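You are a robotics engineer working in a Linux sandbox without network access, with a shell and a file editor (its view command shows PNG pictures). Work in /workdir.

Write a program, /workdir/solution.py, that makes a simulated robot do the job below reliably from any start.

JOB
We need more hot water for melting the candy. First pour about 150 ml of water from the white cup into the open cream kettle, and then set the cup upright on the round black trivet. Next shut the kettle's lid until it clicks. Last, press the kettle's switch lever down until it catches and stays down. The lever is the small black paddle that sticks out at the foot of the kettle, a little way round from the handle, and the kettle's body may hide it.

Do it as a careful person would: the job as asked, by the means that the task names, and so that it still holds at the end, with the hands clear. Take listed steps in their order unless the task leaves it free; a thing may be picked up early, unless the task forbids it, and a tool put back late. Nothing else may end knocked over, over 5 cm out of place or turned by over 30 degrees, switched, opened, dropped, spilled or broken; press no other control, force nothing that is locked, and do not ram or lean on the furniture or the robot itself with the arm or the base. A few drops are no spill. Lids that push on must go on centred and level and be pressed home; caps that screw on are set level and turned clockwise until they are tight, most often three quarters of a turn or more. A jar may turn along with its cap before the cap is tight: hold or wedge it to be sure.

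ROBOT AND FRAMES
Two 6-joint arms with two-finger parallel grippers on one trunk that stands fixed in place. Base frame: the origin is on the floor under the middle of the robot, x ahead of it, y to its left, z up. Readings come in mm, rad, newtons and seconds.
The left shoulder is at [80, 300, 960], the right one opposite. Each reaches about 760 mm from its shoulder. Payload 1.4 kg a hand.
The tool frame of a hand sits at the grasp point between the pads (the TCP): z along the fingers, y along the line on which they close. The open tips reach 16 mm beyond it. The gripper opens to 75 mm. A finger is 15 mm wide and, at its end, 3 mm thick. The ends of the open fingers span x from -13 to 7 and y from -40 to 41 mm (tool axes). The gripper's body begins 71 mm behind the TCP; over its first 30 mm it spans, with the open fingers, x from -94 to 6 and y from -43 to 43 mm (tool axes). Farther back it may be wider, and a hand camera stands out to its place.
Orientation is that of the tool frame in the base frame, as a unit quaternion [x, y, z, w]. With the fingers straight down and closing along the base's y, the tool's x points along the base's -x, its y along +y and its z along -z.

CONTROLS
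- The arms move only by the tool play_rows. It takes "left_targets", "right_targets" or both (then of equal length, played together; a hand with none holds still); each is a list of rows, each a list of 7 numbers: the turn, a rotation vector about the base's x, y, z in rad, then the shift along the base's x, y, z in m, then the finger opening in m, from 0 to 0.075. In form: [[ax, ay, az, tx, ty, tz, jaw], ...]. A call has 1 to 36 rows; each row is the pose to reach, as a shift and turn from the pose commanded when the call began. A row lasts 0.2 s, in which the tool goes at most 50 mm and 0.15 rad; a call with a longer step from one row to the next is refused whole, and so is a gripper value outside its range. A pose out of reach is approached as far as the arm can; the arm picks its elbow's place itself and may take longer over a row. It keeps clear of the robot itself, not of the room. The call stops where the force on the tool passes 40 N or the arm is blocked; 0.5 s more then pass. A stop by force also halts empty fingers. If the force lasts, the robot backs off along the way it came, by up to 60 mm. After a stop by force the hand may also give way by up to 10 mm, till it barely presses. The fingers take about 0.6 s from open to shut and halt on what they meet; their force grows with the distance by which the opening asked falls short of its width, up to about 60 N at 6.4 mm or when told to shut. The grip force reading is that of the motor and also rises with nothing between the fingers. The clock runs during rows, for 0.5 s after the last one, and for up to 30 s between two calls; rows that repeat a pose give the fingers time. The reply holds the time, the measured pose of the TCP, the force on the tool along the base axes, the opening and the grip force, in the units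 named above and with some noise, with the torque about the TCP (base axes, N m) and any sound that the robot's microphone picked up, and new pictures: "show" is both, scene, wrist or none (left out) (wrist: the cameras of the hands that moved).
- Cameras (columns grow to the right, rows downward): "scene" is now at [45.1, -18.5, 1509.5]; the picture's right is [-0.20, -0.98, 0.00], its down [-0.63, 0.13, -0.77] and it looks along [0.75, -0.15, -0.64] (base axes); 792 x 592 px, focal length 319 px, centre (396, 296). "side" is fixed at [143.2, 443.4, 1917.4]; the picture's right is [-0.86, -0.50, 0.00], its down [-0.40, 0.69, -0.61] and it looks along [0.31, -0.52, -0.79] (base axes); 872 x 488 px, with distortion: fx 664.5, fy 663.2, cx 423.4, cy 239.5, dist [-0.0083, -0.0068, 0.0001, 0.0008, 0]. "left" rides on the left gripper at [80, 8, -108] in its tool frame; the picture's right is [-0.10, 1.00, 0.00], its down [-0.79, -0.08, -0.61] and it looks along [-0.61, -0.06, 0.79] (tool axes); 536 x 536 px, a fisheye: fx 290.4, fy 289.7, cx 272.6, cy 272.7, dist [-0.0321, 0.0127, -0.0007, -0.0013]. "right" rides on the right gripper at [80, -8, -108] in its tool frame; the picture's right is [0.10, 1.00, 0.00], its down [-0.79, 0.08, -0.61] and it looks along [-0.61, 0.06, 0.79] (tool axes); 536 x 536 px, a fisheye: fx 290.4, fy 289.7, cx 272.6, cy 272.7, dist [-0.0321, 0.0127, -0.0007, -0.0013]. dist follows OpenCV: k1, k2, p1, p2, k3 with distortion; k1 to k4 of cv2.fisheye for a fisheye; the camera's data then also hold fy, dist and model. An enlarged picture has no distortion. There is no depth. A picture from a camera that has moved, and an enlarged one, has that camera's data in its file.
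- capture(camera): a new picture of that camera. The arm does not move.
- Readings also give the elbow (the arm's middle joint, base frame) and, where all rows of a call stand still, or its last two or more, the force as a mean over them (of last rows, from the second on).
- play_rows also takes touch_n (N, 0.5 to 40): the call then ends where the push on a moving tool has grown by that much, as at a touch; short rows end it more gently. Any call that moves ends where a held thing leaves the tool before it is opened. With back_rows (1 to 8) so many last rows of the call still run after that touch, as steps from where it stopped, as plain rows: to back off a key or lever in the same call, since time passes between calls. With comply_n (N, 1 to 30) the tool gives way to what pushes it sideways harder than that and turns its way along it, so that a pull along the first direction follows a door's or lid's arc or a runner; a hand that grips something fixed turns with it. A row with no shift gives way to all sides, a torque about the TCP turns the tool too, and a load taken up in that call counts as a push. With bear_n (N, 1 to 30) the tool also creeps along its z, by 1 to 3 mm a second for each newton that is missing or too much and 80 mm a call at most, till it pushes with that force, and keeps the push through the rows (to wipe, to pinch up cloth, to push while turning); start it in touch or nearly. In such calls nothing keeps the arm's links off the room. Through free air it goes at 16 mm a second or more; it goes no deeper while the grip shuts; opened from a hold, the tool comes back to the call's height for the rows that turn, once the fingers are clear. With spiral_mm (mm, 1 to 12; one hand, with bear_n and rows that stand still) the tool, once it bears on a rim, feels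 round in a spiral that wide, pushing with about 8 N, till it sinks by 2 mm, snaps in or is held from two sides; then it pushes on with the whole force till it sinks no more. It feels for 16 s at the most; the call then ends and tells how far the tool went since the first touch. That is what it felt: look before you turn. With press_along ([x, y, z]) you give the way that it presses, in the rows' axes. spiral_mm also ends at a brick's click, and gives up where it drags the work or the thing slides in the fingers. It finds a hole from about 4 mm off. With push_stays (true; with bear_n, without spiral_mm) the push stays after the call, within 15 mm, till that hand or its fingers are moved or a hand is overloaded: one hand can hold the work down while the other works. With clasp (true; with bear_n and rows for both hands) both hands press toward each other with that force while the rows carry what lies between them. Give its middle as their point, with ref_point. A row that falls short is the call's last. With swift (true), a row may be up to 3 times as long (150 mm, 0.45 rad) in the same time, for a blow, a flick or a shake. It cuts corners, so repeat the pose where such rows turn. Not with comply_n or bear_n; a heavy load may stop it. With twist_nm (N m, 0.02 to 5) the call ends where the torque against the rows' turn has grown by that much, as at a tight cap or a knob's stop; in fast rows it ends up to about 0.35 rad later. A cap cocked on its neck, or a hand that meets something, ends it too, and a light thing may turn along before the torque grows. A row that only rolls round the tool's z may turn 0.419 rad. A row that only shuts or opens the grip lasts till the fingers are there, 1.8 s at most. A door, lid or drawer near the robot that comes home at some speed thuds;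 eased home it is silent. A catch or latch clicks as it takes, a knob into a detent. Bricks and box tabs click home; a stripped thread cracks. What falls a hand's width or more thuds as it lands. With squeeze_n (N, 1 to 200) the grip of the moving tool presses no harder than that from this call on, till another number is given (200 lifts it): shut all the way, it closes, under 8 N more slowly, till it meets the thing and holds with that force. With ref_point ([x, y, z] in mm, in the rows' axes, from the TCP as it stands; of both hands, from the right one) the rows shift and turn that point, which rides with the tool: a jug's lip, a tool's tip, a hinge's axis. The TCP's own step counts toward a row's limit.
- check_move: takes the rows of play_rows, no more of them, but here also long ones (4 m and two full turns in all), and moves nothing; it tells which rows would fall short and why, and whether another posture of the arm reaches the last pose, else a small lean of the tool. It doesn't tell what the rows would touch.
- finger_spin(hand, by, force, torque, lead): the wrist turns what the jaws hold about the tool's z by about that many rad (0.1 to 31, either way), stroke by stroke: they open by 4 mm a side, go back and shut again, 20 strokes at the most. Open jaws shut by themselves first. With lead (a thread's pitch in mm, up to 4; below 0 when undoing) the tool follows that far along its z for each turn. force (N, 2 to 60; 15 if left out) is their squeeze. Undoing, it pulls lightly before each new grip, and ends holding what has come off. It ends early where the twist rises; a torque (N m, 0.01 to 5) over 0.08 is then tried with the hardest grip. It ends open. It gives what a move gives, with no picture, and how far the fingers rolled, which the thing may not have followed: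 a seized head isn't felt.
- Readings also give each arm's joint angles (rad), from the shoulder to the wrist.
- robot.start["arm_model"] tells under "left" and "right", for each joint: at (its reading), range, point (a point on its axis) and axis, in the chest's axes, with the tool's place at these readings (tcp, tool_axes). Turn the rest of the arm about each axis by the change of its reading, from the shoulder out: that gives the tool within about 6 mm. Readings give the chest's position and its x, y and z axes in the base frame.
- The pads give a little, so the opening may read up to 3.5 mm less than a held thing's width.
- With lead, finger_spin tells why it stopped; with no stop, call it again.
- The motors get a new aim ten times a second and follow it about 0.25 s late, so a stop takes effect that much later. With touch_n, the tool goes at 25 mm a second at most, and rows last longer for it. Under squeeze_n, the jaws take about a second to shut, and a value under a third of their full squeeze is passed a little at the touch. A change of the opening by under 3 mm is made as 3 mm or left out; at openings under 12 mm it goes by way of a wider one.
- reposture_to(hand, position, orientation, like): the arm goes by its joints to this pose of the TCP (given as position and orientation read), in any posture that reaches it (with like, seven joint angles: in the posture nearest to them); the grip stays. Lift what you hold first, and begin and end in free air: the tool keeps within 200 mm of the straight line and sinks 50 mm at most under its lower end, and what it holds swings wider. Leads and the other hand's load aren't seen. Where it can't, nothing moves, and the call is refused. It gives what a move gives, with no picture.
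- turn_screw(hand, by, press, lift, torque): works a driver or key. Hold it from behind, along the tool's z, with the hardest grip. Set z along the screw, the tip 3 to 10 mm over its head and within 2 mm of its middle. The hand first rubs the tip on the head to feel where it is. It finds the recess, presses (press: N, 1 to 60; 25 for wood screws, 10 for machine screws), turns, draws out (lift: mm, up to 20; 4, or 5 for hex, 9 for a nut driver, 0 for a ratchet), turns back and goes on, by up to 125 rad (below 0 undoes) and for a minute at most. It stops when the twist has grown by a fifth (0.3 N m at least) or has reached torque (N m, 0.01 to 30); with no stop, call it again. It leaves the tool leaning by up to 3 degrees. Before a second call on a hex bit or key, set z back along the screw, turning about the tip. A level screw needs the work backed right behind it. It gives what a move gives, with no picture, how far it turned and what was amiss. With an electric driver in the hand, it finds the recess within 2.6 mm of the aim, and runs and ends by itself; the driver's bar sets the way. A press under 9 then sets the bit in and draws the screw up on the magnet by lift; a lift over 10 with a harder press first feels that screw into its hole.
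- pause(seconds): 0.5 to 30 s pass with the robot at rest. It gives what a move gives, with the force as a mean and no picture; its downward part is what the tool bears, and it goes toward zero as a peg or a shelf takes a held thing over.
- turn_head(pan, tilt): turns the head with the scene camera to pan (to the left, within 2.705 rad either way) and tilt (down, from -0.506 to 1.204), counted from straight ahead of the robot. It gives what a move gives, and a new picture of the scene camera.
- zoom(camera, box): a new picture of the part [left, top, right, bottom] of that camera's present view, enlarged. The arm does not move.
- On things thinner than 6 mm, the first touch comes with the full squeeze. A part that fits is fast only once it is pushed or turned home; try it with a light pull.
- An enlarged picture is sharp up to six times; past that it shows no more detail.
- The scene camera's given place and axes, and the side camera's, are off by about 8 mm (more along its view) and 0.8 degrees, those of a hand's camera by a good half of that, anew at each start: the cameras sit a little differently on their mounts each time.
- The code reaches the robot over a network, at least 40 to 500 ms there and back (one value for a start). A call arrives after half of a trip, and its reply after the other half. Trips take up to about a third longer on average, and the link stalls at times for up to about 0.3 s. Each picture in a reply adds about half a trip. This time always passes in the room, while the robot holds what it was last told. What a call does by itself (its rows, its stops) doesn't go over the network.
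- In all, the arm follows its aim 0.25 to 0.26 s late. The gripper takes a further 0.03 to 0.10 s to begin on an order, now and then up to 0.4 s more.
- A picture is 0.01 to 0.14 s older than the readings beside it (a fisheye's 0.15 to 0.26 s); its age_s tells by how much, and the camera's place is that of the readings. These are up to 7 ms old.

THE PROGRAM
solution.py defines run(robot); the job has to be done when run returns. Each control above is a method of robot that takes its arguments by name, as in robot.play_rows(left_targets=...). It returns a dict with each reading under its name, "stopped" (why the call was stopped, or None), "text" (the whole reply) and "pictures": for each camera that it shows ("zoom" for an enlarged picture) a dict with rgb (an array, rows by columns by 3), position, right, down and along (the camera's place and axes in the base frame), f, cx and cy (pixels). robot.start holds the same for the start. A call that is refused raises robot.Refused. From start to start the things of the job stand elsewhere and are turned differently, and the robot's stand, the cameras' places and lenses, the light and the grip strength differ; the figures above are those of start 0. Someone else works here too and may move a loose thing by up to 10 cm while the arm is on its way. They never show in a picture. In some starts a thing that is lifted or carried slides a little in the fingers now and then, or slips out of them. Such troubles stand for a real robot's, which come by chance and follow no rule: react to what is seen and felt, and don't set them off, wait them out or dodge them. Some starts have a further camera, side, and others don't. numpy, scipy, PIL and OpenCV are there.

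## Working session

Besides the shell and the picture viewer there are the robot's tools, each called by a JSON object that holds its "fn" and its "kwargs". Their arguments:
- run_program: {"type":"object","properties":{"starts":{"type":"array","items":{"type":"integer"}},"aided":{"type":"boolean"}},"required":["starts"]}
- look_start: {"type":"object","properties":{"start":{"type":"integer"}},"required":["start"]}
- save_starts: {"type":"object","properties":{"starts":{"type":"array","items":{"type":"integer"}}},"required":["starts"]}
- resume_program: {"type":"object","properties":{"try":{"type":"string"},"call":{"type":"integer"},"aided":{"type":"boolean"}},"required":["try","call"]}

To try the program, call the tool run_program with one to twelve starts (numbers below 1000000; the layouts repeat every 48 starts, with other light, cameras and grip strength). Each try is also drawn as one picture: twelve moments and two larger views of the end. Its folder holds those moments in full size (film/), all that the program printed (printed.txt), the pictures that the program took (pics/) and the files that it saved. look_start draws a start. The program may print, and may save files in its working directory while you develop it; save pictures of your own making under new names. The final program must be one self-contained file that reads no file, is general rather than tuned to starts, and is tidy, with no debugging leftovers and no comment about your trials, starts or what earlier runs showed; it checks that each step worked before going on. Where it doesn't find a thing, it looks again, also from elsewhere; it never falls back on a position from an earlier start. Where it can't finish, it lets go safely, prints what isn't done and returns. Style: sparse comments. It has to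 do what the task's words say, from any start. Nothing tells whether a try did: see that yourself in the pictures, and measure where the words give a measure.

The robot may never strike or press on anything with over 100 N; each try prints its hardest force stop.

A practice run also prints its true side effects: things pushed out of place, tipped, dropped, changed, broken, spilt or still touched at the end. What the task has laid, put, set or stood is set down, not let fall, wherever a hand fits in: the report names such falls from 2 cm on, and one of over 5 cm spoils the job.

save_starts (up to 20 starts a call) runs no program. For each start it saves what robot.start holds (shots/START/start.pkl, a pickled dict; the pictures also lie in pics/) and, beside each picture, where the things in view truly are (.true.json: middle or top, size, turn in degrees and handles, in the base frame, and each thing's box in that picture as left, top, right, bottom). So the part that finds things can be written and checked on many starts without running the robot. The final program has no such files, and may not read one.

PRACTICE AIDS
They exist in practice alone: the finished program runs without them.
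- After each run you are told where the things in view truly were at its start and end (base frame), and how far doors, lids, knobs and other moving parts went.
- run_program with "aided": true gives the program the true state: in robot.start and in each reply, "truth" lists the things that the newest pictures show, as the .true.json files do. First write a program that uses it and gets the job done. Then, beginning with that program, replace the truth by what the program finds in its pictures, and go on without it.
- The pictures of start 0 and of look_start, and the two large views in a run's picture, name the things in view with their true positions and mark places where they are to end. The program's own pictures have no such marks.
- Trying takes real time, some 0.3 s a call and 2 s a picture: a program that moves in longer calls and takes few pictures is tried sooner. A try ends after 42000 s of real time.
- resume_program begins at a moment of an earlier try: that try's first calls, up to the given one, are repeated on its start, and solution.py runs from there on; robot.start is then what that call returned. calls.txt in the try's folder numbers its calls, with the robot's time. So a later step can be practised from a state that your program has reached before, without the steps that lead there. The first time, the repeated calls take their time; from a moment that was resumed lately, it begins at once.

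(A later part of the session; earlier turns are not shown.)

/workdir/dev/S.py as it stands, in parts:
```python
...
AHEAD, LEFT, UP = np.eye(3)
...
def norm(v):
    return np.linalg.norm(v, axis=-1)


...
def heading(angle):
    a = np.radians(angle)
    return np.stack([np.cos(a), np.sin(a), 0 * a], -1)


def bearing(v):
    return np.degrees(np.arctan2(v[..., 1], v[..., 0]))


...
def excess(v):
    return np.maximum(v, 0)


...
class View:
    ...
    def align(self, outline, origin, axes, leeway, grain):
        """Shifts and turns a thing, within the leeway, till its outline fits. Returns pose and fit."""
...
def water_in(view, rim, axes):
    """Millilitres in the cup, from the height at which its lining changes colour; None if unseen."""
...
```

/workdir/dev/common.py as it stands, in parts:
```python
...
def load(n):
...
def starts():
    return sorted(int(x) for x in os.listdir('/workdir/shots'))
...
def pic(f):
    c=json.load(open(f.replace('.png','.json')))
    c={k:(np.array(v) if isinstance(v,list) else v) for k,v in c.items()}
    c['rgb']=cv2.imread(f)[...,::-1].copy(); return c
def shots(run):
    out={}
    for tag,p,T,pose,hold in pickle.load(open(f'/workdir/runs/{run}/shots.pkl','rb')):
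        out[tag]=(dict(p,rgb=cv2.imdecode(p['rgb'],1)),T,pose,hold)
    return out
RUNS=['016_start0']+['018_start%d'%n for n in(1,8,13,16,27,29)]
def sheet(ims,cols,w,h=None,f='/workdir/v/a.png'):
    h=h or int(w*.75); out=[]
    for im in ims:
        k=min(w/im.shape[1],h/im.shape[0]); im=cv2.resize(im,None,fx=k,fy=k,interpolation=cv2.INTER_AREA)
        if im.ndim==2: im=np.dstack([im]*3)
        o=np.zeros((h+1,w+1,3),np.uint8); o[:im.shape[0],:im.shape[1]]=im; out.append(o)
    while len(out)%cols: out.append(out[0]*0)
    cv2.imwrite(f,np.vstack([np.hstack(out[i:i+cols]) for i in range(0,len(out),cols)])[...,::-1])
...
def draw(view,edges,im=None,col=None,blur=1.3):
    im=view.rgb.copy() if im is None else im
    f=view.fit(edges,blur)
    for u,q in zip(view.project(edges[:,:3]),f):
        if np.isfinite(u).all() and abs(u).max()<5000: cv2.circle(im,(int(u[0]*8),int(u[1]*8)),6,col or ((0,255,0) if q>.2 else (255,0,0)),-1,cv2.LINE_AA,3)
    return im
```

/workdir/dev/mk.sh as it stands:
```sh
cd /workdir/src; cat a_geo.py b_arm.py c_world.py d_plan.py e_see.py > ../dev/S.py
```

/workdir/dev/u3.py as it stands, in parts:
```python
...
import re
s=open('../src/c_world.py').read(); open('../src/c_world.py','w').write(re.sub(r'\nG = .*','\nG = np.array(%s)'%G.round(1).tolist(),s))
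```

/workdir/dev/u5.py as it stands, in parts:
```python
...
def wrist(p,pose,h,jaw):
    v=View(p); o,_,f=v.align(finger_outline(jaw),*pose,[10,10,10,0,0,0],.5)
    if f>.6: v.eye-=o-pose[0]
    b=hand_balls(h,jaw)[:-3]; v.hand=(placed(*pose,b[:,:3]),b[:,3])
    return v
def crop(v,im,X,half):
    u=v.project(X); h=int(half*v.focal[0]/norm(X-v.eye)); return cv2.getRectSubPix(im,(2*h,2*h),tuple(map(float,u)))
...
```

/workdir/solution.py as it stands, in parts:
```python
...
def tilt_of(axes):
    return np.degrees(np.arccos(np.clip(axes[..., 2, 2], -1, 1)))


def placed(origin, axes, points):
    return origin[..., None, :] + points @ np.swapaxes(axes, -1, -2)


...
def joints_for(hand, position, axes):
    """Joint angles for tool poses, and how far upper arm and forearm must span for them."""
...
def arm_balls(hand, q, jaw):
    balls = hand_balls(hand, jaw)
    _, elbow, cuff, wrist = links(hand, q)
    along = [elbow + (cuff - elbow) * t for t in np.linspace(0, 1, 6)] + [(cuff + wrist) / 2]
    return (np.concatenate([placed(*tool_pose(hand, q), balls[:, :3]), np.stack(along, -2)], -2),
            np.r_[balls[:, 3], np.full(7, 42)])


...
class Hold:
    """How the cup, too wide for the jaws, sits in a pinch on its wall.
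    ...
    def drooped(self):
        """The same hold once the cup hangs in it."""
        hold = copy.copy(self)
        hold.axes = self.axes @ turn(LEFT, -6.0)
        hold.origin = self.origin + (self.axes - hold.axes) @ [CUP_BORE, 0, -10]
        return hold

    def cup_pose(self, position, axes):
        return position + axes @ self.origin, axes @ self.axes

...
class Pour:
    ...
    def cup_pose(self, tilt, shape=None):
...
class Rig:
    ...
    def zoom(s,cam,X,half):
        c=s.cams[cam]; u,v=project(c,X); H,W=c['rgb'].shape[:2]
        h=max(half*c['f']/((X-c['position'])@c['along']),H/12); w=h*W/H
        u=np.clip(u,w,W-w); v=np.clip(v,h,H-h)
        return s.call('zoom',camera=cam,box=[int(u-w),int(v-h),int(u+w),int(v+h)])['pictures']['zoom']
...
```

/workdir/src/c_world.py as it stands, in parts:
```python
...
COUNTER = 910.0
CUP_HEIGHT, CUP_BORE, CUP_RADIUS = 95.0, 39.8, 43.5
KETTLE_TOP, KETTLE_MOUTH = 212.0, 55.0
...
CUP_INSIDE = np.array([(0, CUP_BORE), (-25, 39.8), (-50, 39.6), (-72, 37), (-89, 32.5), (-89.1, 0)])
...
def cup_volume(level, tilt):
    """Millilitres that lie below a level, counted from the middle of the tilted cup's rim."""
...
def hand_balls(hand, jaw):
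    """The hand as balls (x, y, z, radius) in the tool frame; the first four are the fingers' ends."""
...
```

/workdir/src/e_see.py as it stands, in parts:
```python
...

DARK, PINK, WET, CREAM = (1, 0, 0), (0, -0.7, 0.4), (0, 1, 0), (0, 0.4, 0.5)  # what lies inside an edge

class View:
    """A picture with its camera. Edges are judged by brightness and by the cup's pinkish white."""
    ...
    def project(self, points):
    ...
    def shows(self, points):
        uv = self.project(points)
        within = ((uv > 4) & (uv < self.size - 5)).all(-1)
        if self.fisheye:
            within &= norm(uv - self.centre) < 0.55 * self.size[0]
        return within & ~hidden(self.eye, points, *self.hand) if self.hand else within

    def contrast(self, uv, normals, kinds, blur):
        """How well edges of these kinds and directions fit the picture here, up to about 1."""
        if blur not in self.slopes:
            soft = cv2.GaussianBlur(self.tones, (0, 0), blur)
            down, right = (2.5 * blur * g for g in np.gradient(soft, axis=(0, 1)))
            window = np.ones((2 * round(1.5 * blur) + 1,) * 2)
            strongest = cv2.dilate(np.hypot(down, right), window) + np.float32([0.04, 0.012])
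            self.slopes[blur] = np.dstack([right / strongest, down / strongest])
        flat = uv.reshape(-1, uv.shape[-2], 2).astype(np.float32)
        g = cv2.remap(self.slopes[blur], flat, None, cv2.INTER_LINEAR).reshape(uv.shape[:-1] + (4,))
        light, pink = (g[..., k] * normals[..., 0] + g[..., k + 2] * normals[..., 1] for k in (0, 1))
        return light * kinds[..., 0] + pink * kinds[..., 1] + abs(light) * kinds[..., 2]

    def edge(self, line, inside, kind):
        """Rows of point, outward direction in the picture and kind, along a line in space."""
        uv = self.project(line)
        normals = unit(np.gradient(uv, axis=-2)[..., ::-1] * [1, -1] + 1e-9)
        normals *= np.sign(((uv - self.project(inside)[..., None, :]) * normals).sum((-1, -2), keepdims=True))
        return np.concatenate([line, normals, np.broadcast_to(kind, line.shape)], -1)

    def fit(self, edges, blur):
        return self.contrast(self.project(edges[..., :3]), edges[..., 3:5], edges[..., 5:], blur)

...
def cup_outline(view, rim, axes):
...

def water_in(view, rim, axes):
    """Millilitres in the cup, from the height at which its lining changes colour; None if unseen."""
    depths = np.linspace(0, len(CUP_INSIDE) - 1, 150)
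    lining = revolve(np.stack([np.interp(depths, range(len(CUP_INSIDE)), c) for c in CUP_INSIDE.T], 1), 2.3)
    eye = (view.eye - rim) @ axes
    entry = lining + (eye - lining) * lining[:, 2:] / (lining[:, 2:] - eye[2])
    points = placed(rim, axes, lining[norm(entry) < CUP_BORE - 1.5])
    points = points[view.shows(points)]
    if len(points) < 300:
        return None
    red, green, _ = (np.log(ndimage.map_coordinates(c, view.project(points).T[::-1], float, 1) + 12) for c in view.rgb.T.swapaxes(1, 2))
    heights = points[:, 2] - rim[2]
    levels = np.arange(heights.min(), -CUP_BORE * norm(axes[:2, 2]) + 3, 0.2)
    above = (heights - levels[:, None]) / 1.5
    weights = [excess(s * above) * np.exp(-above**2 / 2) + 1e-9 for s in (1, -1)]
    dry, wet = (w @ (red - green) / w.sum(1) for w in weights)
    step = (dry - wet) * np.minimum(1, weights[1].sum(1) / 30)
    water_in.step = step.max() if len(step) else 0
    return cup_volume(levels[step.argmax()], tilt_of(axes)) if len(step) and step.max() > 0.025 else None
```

View /workdir/v/a.png

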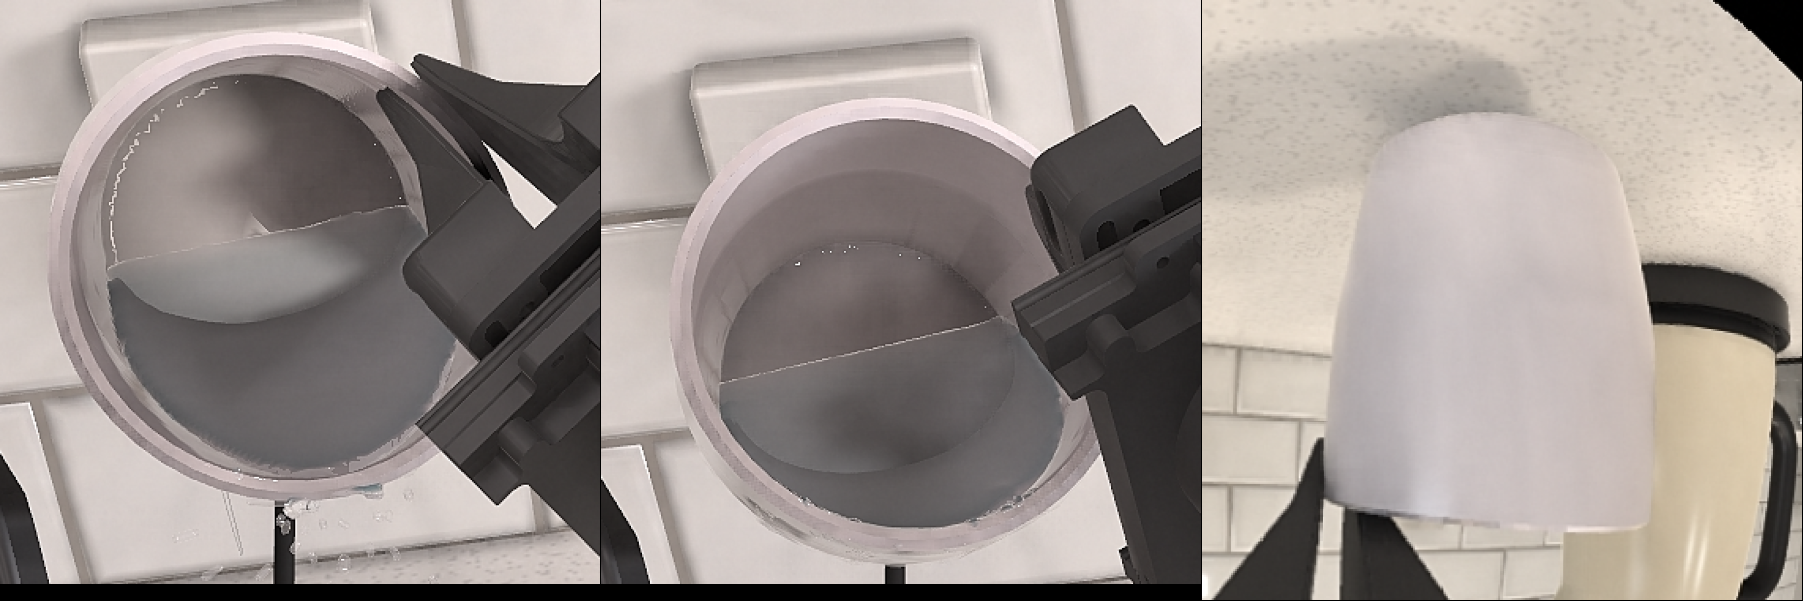

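```bash
cd /workdir; python3 - <<'E'
import re
s=open('src/c_world.py').read()
s=re.sub(r"CUP_OUTSIDE = .*","CUP_OUTSIDE = np.array([(0, CUP_RADIUS), (-22, 43.3), (-45, 42.9), (-68, 39.6), (-91, 36.4), (-CUP_HEIGHT, 33.5)])",s)
s=re.sub(r"CUP_INSIDE = .*","CUP_INSIDE = np.array([(0, CUP_BORE), (-45, 39), (-90, 32.5), (-90.1, 0)])",s)
s=s.replace("95.0, 39.8, 43.5","95.0, 39.8, 43.7")
open('src/c_world.py','w').write(s)
s=open('src/e_see.py').read()
s=s.replace("DARK, PINK, WET, CREAM = (1, 0, 0), (0, -0.7, 0.4), (0, 1, 0), (0, 0.4, 0.5)","DARK, LIGHT, PINK, CREAM = (1, 0, 0), (-1, 0, 0), (0, -0.6, 0.55), (0, 0.4, 0.5)")
s=s.replace("+ pink * kinds[..., 1] +","+ excess(pink * kinds[..., 1]) +")
s+='''

# Arcs by which things are spotted: radius, height, angles from the side facing the camera, kind.
KETTLE_ARCS = [(57, 211, -180, 170, DARK), (89, 2, -80, 80, DARK), (79, 36, -70, 70, LIGHT)]
CUP_ARCS = [(39, 95, -180, 170, DARK), (44, 95, 90, 270, PINK), (36, 2, -80, 80, PINK)]
TRIVET_ARCS = [(90, 12, -180, -5, DARK), (90, 12, 0, 175, DARK), (78, 14, -180, 170, LIGHT)]


def arc_outline(arcs, count):
    def outline(view, foot, axes=None):
        facing = bearing(view.eye - foot)[..., None]
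        return np.concatenate([view.edge(foot[..., None, :] + r * heading(facing + np.linspace(a, b, count)) + z * UP,
                                         foot + z * UP, kind) for r, z, a, b, kind in arcs], -2)
    return outline


def likely_places(view, arcs, height):
    """The few places at this height where a thing's arcs fit the picture best."""
    feet = np.dstack(np.meshgrid(np.arange(240.0, 860, 4), np.arange(-640.0, 640, 4), [height]))
    fits = np.array([view.fit(arc_outline(arcs, 20)(view, row), 1.2).mean(-1) for row in feet])
    peaks = (fits == ndimage.maximum_filter(fits, 21)) & (fits > 0.15)
    likely_places.fits = -np.sort(-fits[peaks])
    return feet[peaks][np.argsort(-fits[peaks])[:3]]
'''
open('src/e_see.py','w').write(s)
E
sh dev/mk.sh; cd dev; cat > u7.py <<'E'
from common import *; from S import *
import time
t0=time.time(); R={}
for n in starts():
    s,T=load(n); v=View(s['pictures']['scene'])
    for name,arcs,off in(('kettle',KETTLE_ARCS,[11,-30]),('white cup',CUP_ARCS,0),('trivet',TRIVET_ARCS,0)):
        P=likely_places(v,arcs,910.); e=norm(P[:,:2]-np.array(T[name]['centre'][:2])-off); f=np.r_[likely_places.fits,0,0]
        k=e.argmin() if e.min()<35 else -1
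        R.setdefault(name,[]).append('%d:%s%d/%d'%(n,'' if k==0 else '!%d! '%k,f[k]*100,f[1 if k==0 else 0]*100))
for k in R: print(k,*R[k])
print(time.time()-t0)
E
export OMP_NUM_THREADS=1; python3 u7.py > /tmp/o1 & python3 u5.py; wait; cat /tmp/o1
```

```text
0 | cup 57 0.0/0 210 | above 39 6.7/0 225 | show 66 27.0/27 215 | t42 64 41.3/41 216 | t58 65 56.3/55 None | t69 62 67.8/68 77 | t52 62 54.5/53 65 | t30 68 32.6/32 81 | over 57 6.4/7 None | placed 53 0.0/0 84
1 | cup 50 0.0/0 210 | above 37 2.4/0 211 | show 57 28.6/28 214 | t38 60 38.5/38 210 | t72 49 62.2/69 None | t55 65 55.7/56 None | t45 51 42.5/42 80 | t30 50 27.6/27 77 | over 51 6.6/7 80 | placed 52 0.0/0 80
8 | cup 60 0.0/0 210 | above 58 2.6/0 215 | placed 60 0.0/0 205
13 | cup 59 0.0/0 206 | above 52 6.0/0 None | show 68 30.3/30 214 | t38 64 37.5/37 217 | t68 69 65.4/62 None | t55 68 58.9/57 None | t45 63 48.2/48 None | t30 68 29.4/29 110 | over 63 11.2/11 113 | placed 63 0.0/0 111
16 | cup 62 0.0/0 206 | above 58 1.9/0 204 | show 65 26.8/27 214 | t38 68 37.4/37 214 | t72 63 68.7/69 None | t55 69 56.2/56 None | t45 64 46.1/46 82 | t30 67 30.2/30 76 | over 61 6.5/6 None | placed 66 0.0/0 None
27 | cup 60 0.0/0 206 | above 43 4.1/0 209 | show 71 33.2/33 216 | t38 67 37.8/38 214 | t69 68 65.7/64 None | t55 70 58.2/56 83 | t45 65 45.7/46 95 | t30 69 30.7/31 105 | over 69 10.3/10 None | placed 65 0.0/0 None
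29 | cup 58 0.0/0 210 | above 56 0.9/0 None | show 67 35.0/35 215 | t38 60 38.7/38 219 | t71 64 65.7/66 None | t55 62 55.5/56 None | t45 48 49.6/47 77 | t30 67 30.3/30 102 | over 70 6.6/6 None | placed 66 0.0/0 None
kettle 0:62/34 1:63/29 2:74/30 3:61/31 4:69/29 5:61/30 6:57/28 7:64/30 8:70/27 9:68/31 10:72/21 11:68/30 12:64/25 13:73/21 14:71/22 15:69/22 16:69/31 17:67/32 18:71/26 19:72/22 20:68/28 21:69/25 22:68/25 23:68/19 24:64/25 25:64/30 26:68/28 27:72/22 28:63/29 29:62/29 30:65/26 31:64/21 32:66/24 33:74/33 34:72/35 35:62/32
white cup 0:49/33 1:45/33 2:52/35 3:51/39 4:49/32 5:50/38 6:49/32 7:44/31 8:52/35 9:51/34 10:50/34 11:46/36 12:41/32 13:54/35 14:50/31 15:50/34 16:50/32 17:52/33 18:49/34 19:54/36 20:50/31 21:54/30 22:48/33 23:44/31 24:47/31 25:53/34 26:51/34 27:52/33 28:42/30 29:50/33 30:54/32 31:44/33 32:46/35 33:52/35 34:51/33 35:47/34
trivet 0:38/29 1:65/35 2:65/34 3:66/39 4:57/35 5:53/40 6:60/36 7:50/31 8:39/33 9:57/32 10:58/33 11:44/34 12:47/39 13:!1! 29/36 14:!1! 30/34 15:51/32 16:59/36 17:58/36 18:52/32 19:38/31 20:53/33 21:53/36 22:61/38 23:56/36 24:45/34 25:56/29 26:44/30 27:50/34 28:48/33 29:27/27 30:!1! 31/34 31:56/33 32:52/36 33:51/30 34:59/32 35:64/35
145.7777602672577
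```

```bash
cd /workdir/dev; ls ../runs | tr '\n' ' '; ls ../runs/014_start4/pics | grep png | tr '\n' ' '; python3 - <<'E'
from u5 import *
ims=[]
for n in [1,2,3,8,10,15,27,32]:
    s,T=load(n); rim=np.array(T['white cup']['centre']); rim[2]=1005; out=[]
    for k in(1,2):
        v=View(pic(f'/workdir/runs/005_start{n}/pics/00{k}_zoom.png')); o,B,f=v.align(cup_outline,rim,np.eye(3),[25,25,20,0,0,0],.5); out+=[f*100,water_in(v,o,B)]
    print(n,np.array(out))
L=pickle.load(open('../runs/014_start4/log.pkl','rb'))
Zs=[l for l in L if l.get('call')=='zoom' or l.get('zoom')]; F=sorted(glob.glob('../runs/014_start4/pics/*zoom.png')); print(len(Zs),len(F))
E
cat ../runs/014_start4/printed.txt | cut -c1-150 | head -30; grep -n "Hold(" ../runs/014_start4/solution.py
```

```text
003_start0 004_start0 005_start1 005_start10 005_start15 005_start2 005_start27 005_start3 005_start32 005_start8 006_start3 007_start15 008_start15 009_start15 010_start15 011_start15 012_start15 013_start14 013_start22 013_start4 014_start4 015_start4 016_start0 016_start12 017_start21 017_start3 017_start5 017_start7 017_start9 018_start1 018_start13 018_start16 018_start27 018_start29 018_start8 000_left.png 000_right.png 000_scene.png 000_side.png 001_zoom.png 017_zoom.png 018_right.png 021_zoom.png 022_right.png 025_zoom.png 034_zoom.png 036_zoom.png 037_right.png 040_zoom.png 049_zoom.png 052_zoom.png 053_right.png 056_zoom.png 065_zoom.png 068_zoom.png 069_right.png 071_zoom.png 081_zoom.png 083_zoom.png 085_right.png 087_zoom.png 096_zoom.png 099_zoom.png 100_right.png 102_zoom.png 111_zoom.png 115_zoom.png 116_right.png 118_zoom.png 128_zoom.png 1 [ 53.7 209.8  55.5 209.8]
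2 [ 62.8 206.4  64.2 205.8]
3 [ 59.1 201.1  55.7 206. ]
8 [ 59.8 206.   58.8 205.8]
10 [ 59.1 202.1  61.2 210.8]
15 [ 62.2 206.   61.5 201.9]
27 [ 60.4 206.   61.3 205.9]
32 [ 58.4 210.   45.1 209.8]
23 23
down 7.5 err [0.2 0.3 0.1] tilt 0.1 0 open 30.3 in tool [35. 35. 14.]
shut 9.4 err None tilt 0.3 1 open 13.8 in tool [34. 35. 13.]
lift 12.4 err [ 0.8 -0.2 -2.6] tilt 0.1 9 open 8.5 in tool [33. 36. 24.]
at 15.7 err [-1.8  0.4  4. ] tilt 28.4 37 open 8.5 in tool [37. 42. 24.]
at 16.6 err [-0.6  0.5  3.8] tilt 28.5 37 open 8.5 in tool [37. 42. 24.]
   weigh [421.4 481.6 468.4] [478.1 440.5 479.2]
tilt46 29.6 err [ 2.9 -1.3 -4.5] tilt 45.4 53 open 8.5 in tool [40. 44. 23.]
    held 34.8 err [ 2.7 -0.2 -4.3] tilt 45.4 54 open 8.5 in tool [40. 44. 22.]
   weigh [477.9 392.  445.7] [464.  416.7 423.9]
tilt54 51.7 err [ 1.7 -1.5 -0.6] tilt 53.9 62 open 8.5 in tool [40. 45. 22.]
    held 57.0 err [ 1.7 -1.5 -0.6] tilt 53.9 62 open 8.3 in tool [40. 45. 22.]
   weigh [265.9 359.9 372. ] [391.8 318.6 391.2]
tilt62 76.0 err [ 1.  -0.4 -0.8] tilt 62.1 70 open 8.3 in tool [39. 46. 22.]
    held 81.2 err [ 1.  -0.4 -0.8] tilt 62.1 70 open 8.3 in tool [39. 46. 22.]
   weigh [349.8 297.  341.1] [335.2 338.8 328.5]
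tilt68 101.5 err [-0.4 -1.2  2.6] tilt 68.5 78 open 8.0 in tool [39. 47. 22.]
    held 106.7 err [-0.3 -1.9  2.7] tilt 68.6 78 open 8.0 in tool [38. 47. 23.]
   weigh [293.  283.6 305.2] [343.3 227.1 304.9]
tilt73 128.0 err [ 1.4 -0.2  2.1] tilt 73.0 82 open 8.0 in tool [37. 49. 22.]
    held 133.2 err [ 1.4 -0.2  2.1] tilt 73.0 82 open 7.8 in tool [37. 49. 22.]
   weigh [341.7 215.6 304.3] [268.  345.4 268.1]
tilt78 155.1 err [ 1.4 -1.2  0.5] tilt 78.2 87 open 7.8 in tool [37. 50. 22.]
    held 160.3 err [ 1.4 -1.2  0.5] tilt 78.2 87 open 7.8 in tool [37. 50. 22.]
   weigh [261.2 196.8 289.2] [298.3 247.  276.8]
tilt100 185.7 err [  66.1    6.8 -101.4] tilt 71.6 80 open 7.8 in tool [36. 49. 23.]
    held 190.9 err [  66.1    6.7 -101.5] tilt 71.6 80 open 7.8 in tool [36. 49. 23.]
   weigh [313.2 200.8 290.6] [313.6 260.1 273.8]
```

```bash
cd /workdir/dev; python3 - <<'E'
from u5 import *
D=pickle.load(open('../v/cfits.pkl','rb')); ims=[];im2=[]
for v,o,B,_,_,t,f in D:
    if t in('t45','t52'):
        r,g,b=cv2.GaussianBlur(np.log(v.rgb.astype(np.float32)+12),(0,0),1.).transpose(2,0,1)
        ims.append(crop(v,v.rgb,o,50)); ch=crop(v,r-g,o,50); im2.append(np.clip(128+2000*(ch-np.median(ch)),0,255).astype(np.uint8)); water_in(v,o,B); print(water_in.step)
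sheet(ims+im2,6,310,310)
E
```

```text
0.02577134885264623
0.03571497764508118
0.019159380285602743
0.052162828157363936
0.037248115238860006
0.03351992908577203
```

View /workdir/v/a.png

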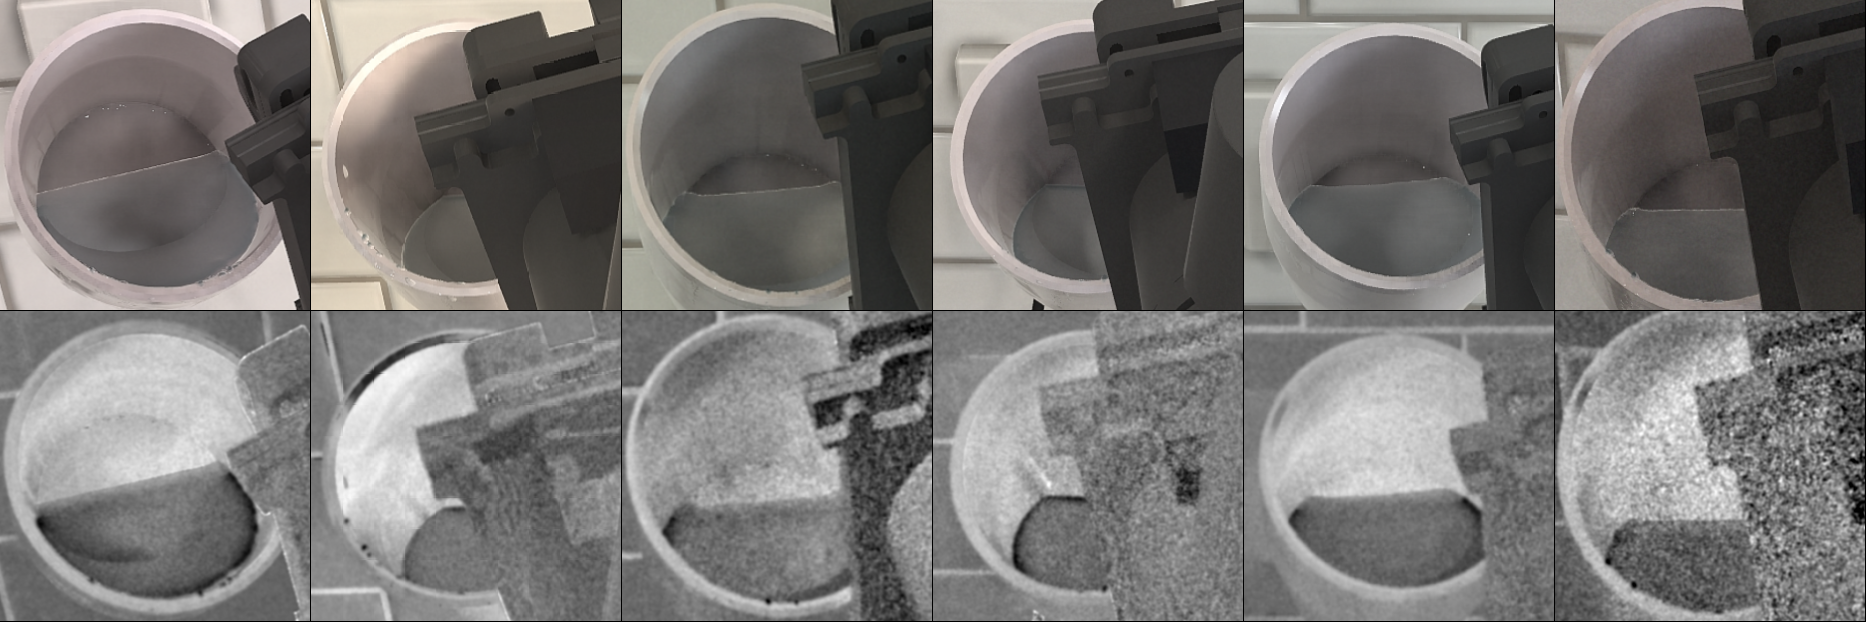

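```bash
cd /workdir; python3 - <<'E'
s=open('src/e_see.py').read()
i=s.index("def water_in"); j=s.index("# Arcs by which")
s=s[:i]+'''def water_in(view, rim, axes):
    """Millilitres in the cup, from the height at which its lining changes colour; None if unseen."""
    way = np.linspace(0, len(CUP_INSIDE) - 1, 40000)
    z, r = (np.interp(way, range(len(CUP_INSIDE)), column)[:, None] for column in CUP_INSIDE.T)
    lining = r * heading(137.508 * np.arange(len(way))) + z * UP
    eye = (view.eye - rim) @ axes
    points = placed(rim, axes, lining[norm(lining + (eye - lining) * z / (z - eye[2])) < CUP_BORE - 1.5])
    points = points[view.shows(points)]
    if len(points) < 500:
        return None
    red = ndimage.map_coordinates(np.log(view.rgb + 12.0) @ [1, -1, 0], view.project(points).T[::-1], order=1)
    heights = points[:, 2] - rim[2]
    levels = np.arange(heights.min(), heights.max() - 8, 0.2)
    above = (heights - levels[:, None]) / 1.5
    weights = [excess(s * above) * np.exp(-above**2 / 2) + 1e-9 for s in (1, -1)]
    dry, wet = (w @ red / w.sum(1) for w in weights)
    step = (dry - wet) * np.minimum(1, weights[1].sum(1) / 50)
    water_in.step = step.max(); water_in.level = levels[step.argmax()]
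    return cup_volume(levels[step.argmax()], tilt_of(axes)) if step.max() > 0.02 else None


'''+s[j:]
open('src/e_see.py','w').write(s)
E
sh dev/mk.sh; cd dev; grep -n "pinch" ../runs/014_start4/solution.py | cut -c1-170; cat > u8.py <<'E'
from u5 import *; import S
L=pickle.load(open('../runs/014_start4/log.pkl','rb'))
Zs=[l for l in L if l.get('call')=='zoom']; F=sorted(glob.glob('../runs/014_start4/pics/*zoom.png')); E=[]; ims=[]
for l,f in zip(Zs,F):
    t=[t for t in l['truth'] if t['name']=='white cup'][0]; pose=np.array(l['right_position']),Rotation.from_quat(l['right_orientation']).as_matrix()
    if not 10<t['tilt']<50: continue
    v=View(pic(f),arm_balls('right',joints_for('right',*pose)[0],8)); rim,A=Hold(35.,1).drooped().cup_pose(*pose)
    o,B,q=v.align(cup_outline,np.array(t['centre'])+47.5*A[:,2],A,[28,28,28,12,12,12],.5); print(f[-12:],'%.2f %.1f'%(q,tilt_of(B)),t['tilt'],water_in(v,o,B),water_in.step); v.slopes={}
    E.append((v,o,B,0,0,f[-12:-9],q)); ims.append(crop(v,draw(v,cup_outline(v,o,B)),o,70))
pickle.dump(E,open('../v/cfits2.pkl','wb')); sheet(ims,6,310,310)
E
python3 u8.py
```

```text
235:def pinchc(al,L,s):
242:    gp,G=pinchc(35.,40,1); C=turn(UP,-65.); p,R=c+C@gp,C@G
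017_zoom.png 0.64 35.9 36 214.96803872782812 0.060913807073326595
034_zoom.png 0.63 36.3 37 173.26511040809686 0.06415510634352739
049_zoom.png 0.63 36.0 37 113.93903953105594 0.07757765376314733
065_zoom.png 0.62 38.4 39 62.45627584990389 0.06796681158214572
081_zoom.png 0.60 38.5 39 27.10297498094596 0.06866306550211741
096_zoom.png 0.60 38.5 39 8.121576250100318 0.029420303588646134
111_zoom.png 0.59 38.3 39 None 0.001958694375930825
128_zoom.png 0.56 40.9 41 None 0.0023086654161519823
```

```bash
cd /workdir/dev; cat > u9.py <<'E'
from u5 import *; import S
D=pickle.load(open('../v/cfits.pkl','rb'))+pickle.load(open('../v/cfits2.pkl','rb'))
D=[d for d in D if d[5] not in('above','over','111','128') and not(d[5][0]=='t' and int(d[5][1:])>53)]
for zb,rb,rm in((90,32.5,39),(86,33,39),(83,33.5,39),(86,32,38),(93,32,39)):
    S.CUP_INSIDE=np.array([(0,39.8),(-45,rm),(-zb,rb),(-zb-.1,0)]); o=''; st=[]
    for v,p,B,_,_,t,f in D:
        V=water_in(v,p,B); st.append(water_in.step); o+=(' | ' if t in('cup','017') else ' ')+str(V and round(V))
    print(zb,rb,rm,'%.4f %.4f'%(np.mean(st),np.mean([s for s,d in zip(st,D) if d[5] in('t45','t52','065','081')])),o)
print([d[5] for d in D[:12]])
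E
python3 u9.py
```

```text
90 32.5 39 0.0657 0.0431  | 209 215 215 65 81 85 | 210 214 211 80 77 80 | 208 204 | 208 215 217 None 110 110 | 208 214 214 82 76 None | 206 216 214 95 104 None | 209 215 218 78 102 None | 215 173 114 62 27 8
86 33 39 0.0649 0.0424  | 195 201 202 66 73 71 | 196 201 196 69 64 67 | 194 190 | 193 201 203 94 96 96 | 194 200 201 72 68 None | 192 202 200 93 91 None | 195 201 205 74 89 None | 202 160 101 59 26 8
83 33.5 39 0.0632 0.0399  | 185 191 192 66 72 61 | 186 190 187 61 59 56 | 184 180 | 183 191 192 92 87 86 | 184 190 190 65 67 None | 182 192 190 90 82 None | 185 190 194 71 79 None | 190 148 93 59 25 7
86 32 38 0.0662 0.0434  | 191 195 198 61 70 71 | 191 195 192 70 64 67 | 190 185 | 188 194 198 None 94 94 | 189 194 197 73 66 None | 188 196 195 87 89 None | 190 195 198 71 86 None | 197 157 101 56 24 6
93 32 39 0.0651 0.0387  | 218 225 226 64 90 94 | 219 224 219 89 87 90 | 217 213 | 217 224 226 None 119 120 | 217 223 224 91 85 None | 216 225 224 96 115 None | 219 224 228 81 112 None | 224 182 124 66 28 8
['cup', 'show', 't42', 't52', 't30', 'placed', 'cup', 'show', 't38', 't45', 't30', 'placed']
```

```bash
cd /workdir; sed -i 's/^CUP_INSIDE = .*/CUP_INSIDE = np.array([(0, CUP_BORE), (-45, 38.8), (-86.3, 32.7), (-86.4, 0)])/' src/c_world.py; sh dev/mk.sh; cd dev; cat > u10.py <<'E'
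from u5 import *
for h0 in(0,1,2,3): print(h0,np.array([cup_volume(-39.8*np.sin(np.radians(t))+h0,t) for t in(46,54,62,64,66,68,69,70,78,82)]))
ims=[];im2=[]
for r in RUNS:
    Z=shots(r)
    for t in('above','lift'):
        p,T,pose,hold=Z[t]
        if t=='above': rim=np.array(T['white cup']['centre'])+[0,0,47.5]; A=np.eye(3); v=wrist(p,pose,'right',50); sh=v.eye-p['position']; sh=sh@pose[1]; lee=[32,32,32,5,5,0]
        else:
            rim,A=pose[0]+pose[1]@hold[0],pose[1]@hold[1]; b=hand_balls('right',8)[:-3]; v=View(p,(placed(*pose,b[:,:3]),b[:,3])); v.eye+=pose[1]@sh; lee=[16,16,16,14,14,0]
        o,B,f=v.align(cup_outline,rim,A,lee,.8); print(r[9:],t,o-rim,(B[:,2]@A)[:2]*57.3,'%.2f'%f,T['white cup']['tilt'])
        (ims if t=='above' else im2).append(draw(v,cup_outline(v,o,B))[:330,190:520])
sheet(ims+im2,7,270,270)
E
python3 u10.py
```

```text
0 [190.4 138.5  89.8  78.9  68.6  58.8  54.2  49.7  19.1   7.9]
1 [196.8 145.2  95.7  84.6  74.1  64.1  59.3  54.7  22.8  10.9]
2 [203.3 152.  101.8  90.5  79.7  69.5  64.6  59.8  26.9  14.2]
3 [209.7 158.8 108.1  96.5  85.5  75.1  70.1  65.2  31.1  17.8]
0 above [  4.2  -3.  -13.1] [4.3 4.6] 0.41 0
0 lift [ 6.   5.1 -7.6] [-0.7  2.9] 0.54 1
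1 above [ 10.    2.6 -10.5] [0.1 1.1] 0.38 0
1 lift [ 7.   3.6 -8. ] [-0.7  2.8] 0.51 3
8 above [2.1 3.2 7.2] [-2.5 -0.5] 0.59 0
8 lift [-1.7 -0.4  8.4] [-2.3 -4.2] 0.57 3
13 above [ 8.3 -4.7  3.2] [-3.6  4.4] 0.52 0
13 lift [ 0.5 -0.4  4.2] [-1.4 -4.7] 0.48 5
16 above [ 3.4 -3.1 -6.8] [0.7 1.7] 0.59 0
16 lift [ 7.1  4.2 -7.4] [-1.2  2.7] 0.57 0
27 above [-24.    0.1  27.9] [-1. -1.] 0.32 0
27 lift [ 6.1  5.9 -3.4] [-2.1 -5. ] 0.63 5
29 above [2.6 4.5 2.6] [0.3 0.5] 0.53 0
29 lift [4.1 3.5 2.8] [ 0.4 -7.2] 0.48 7
```

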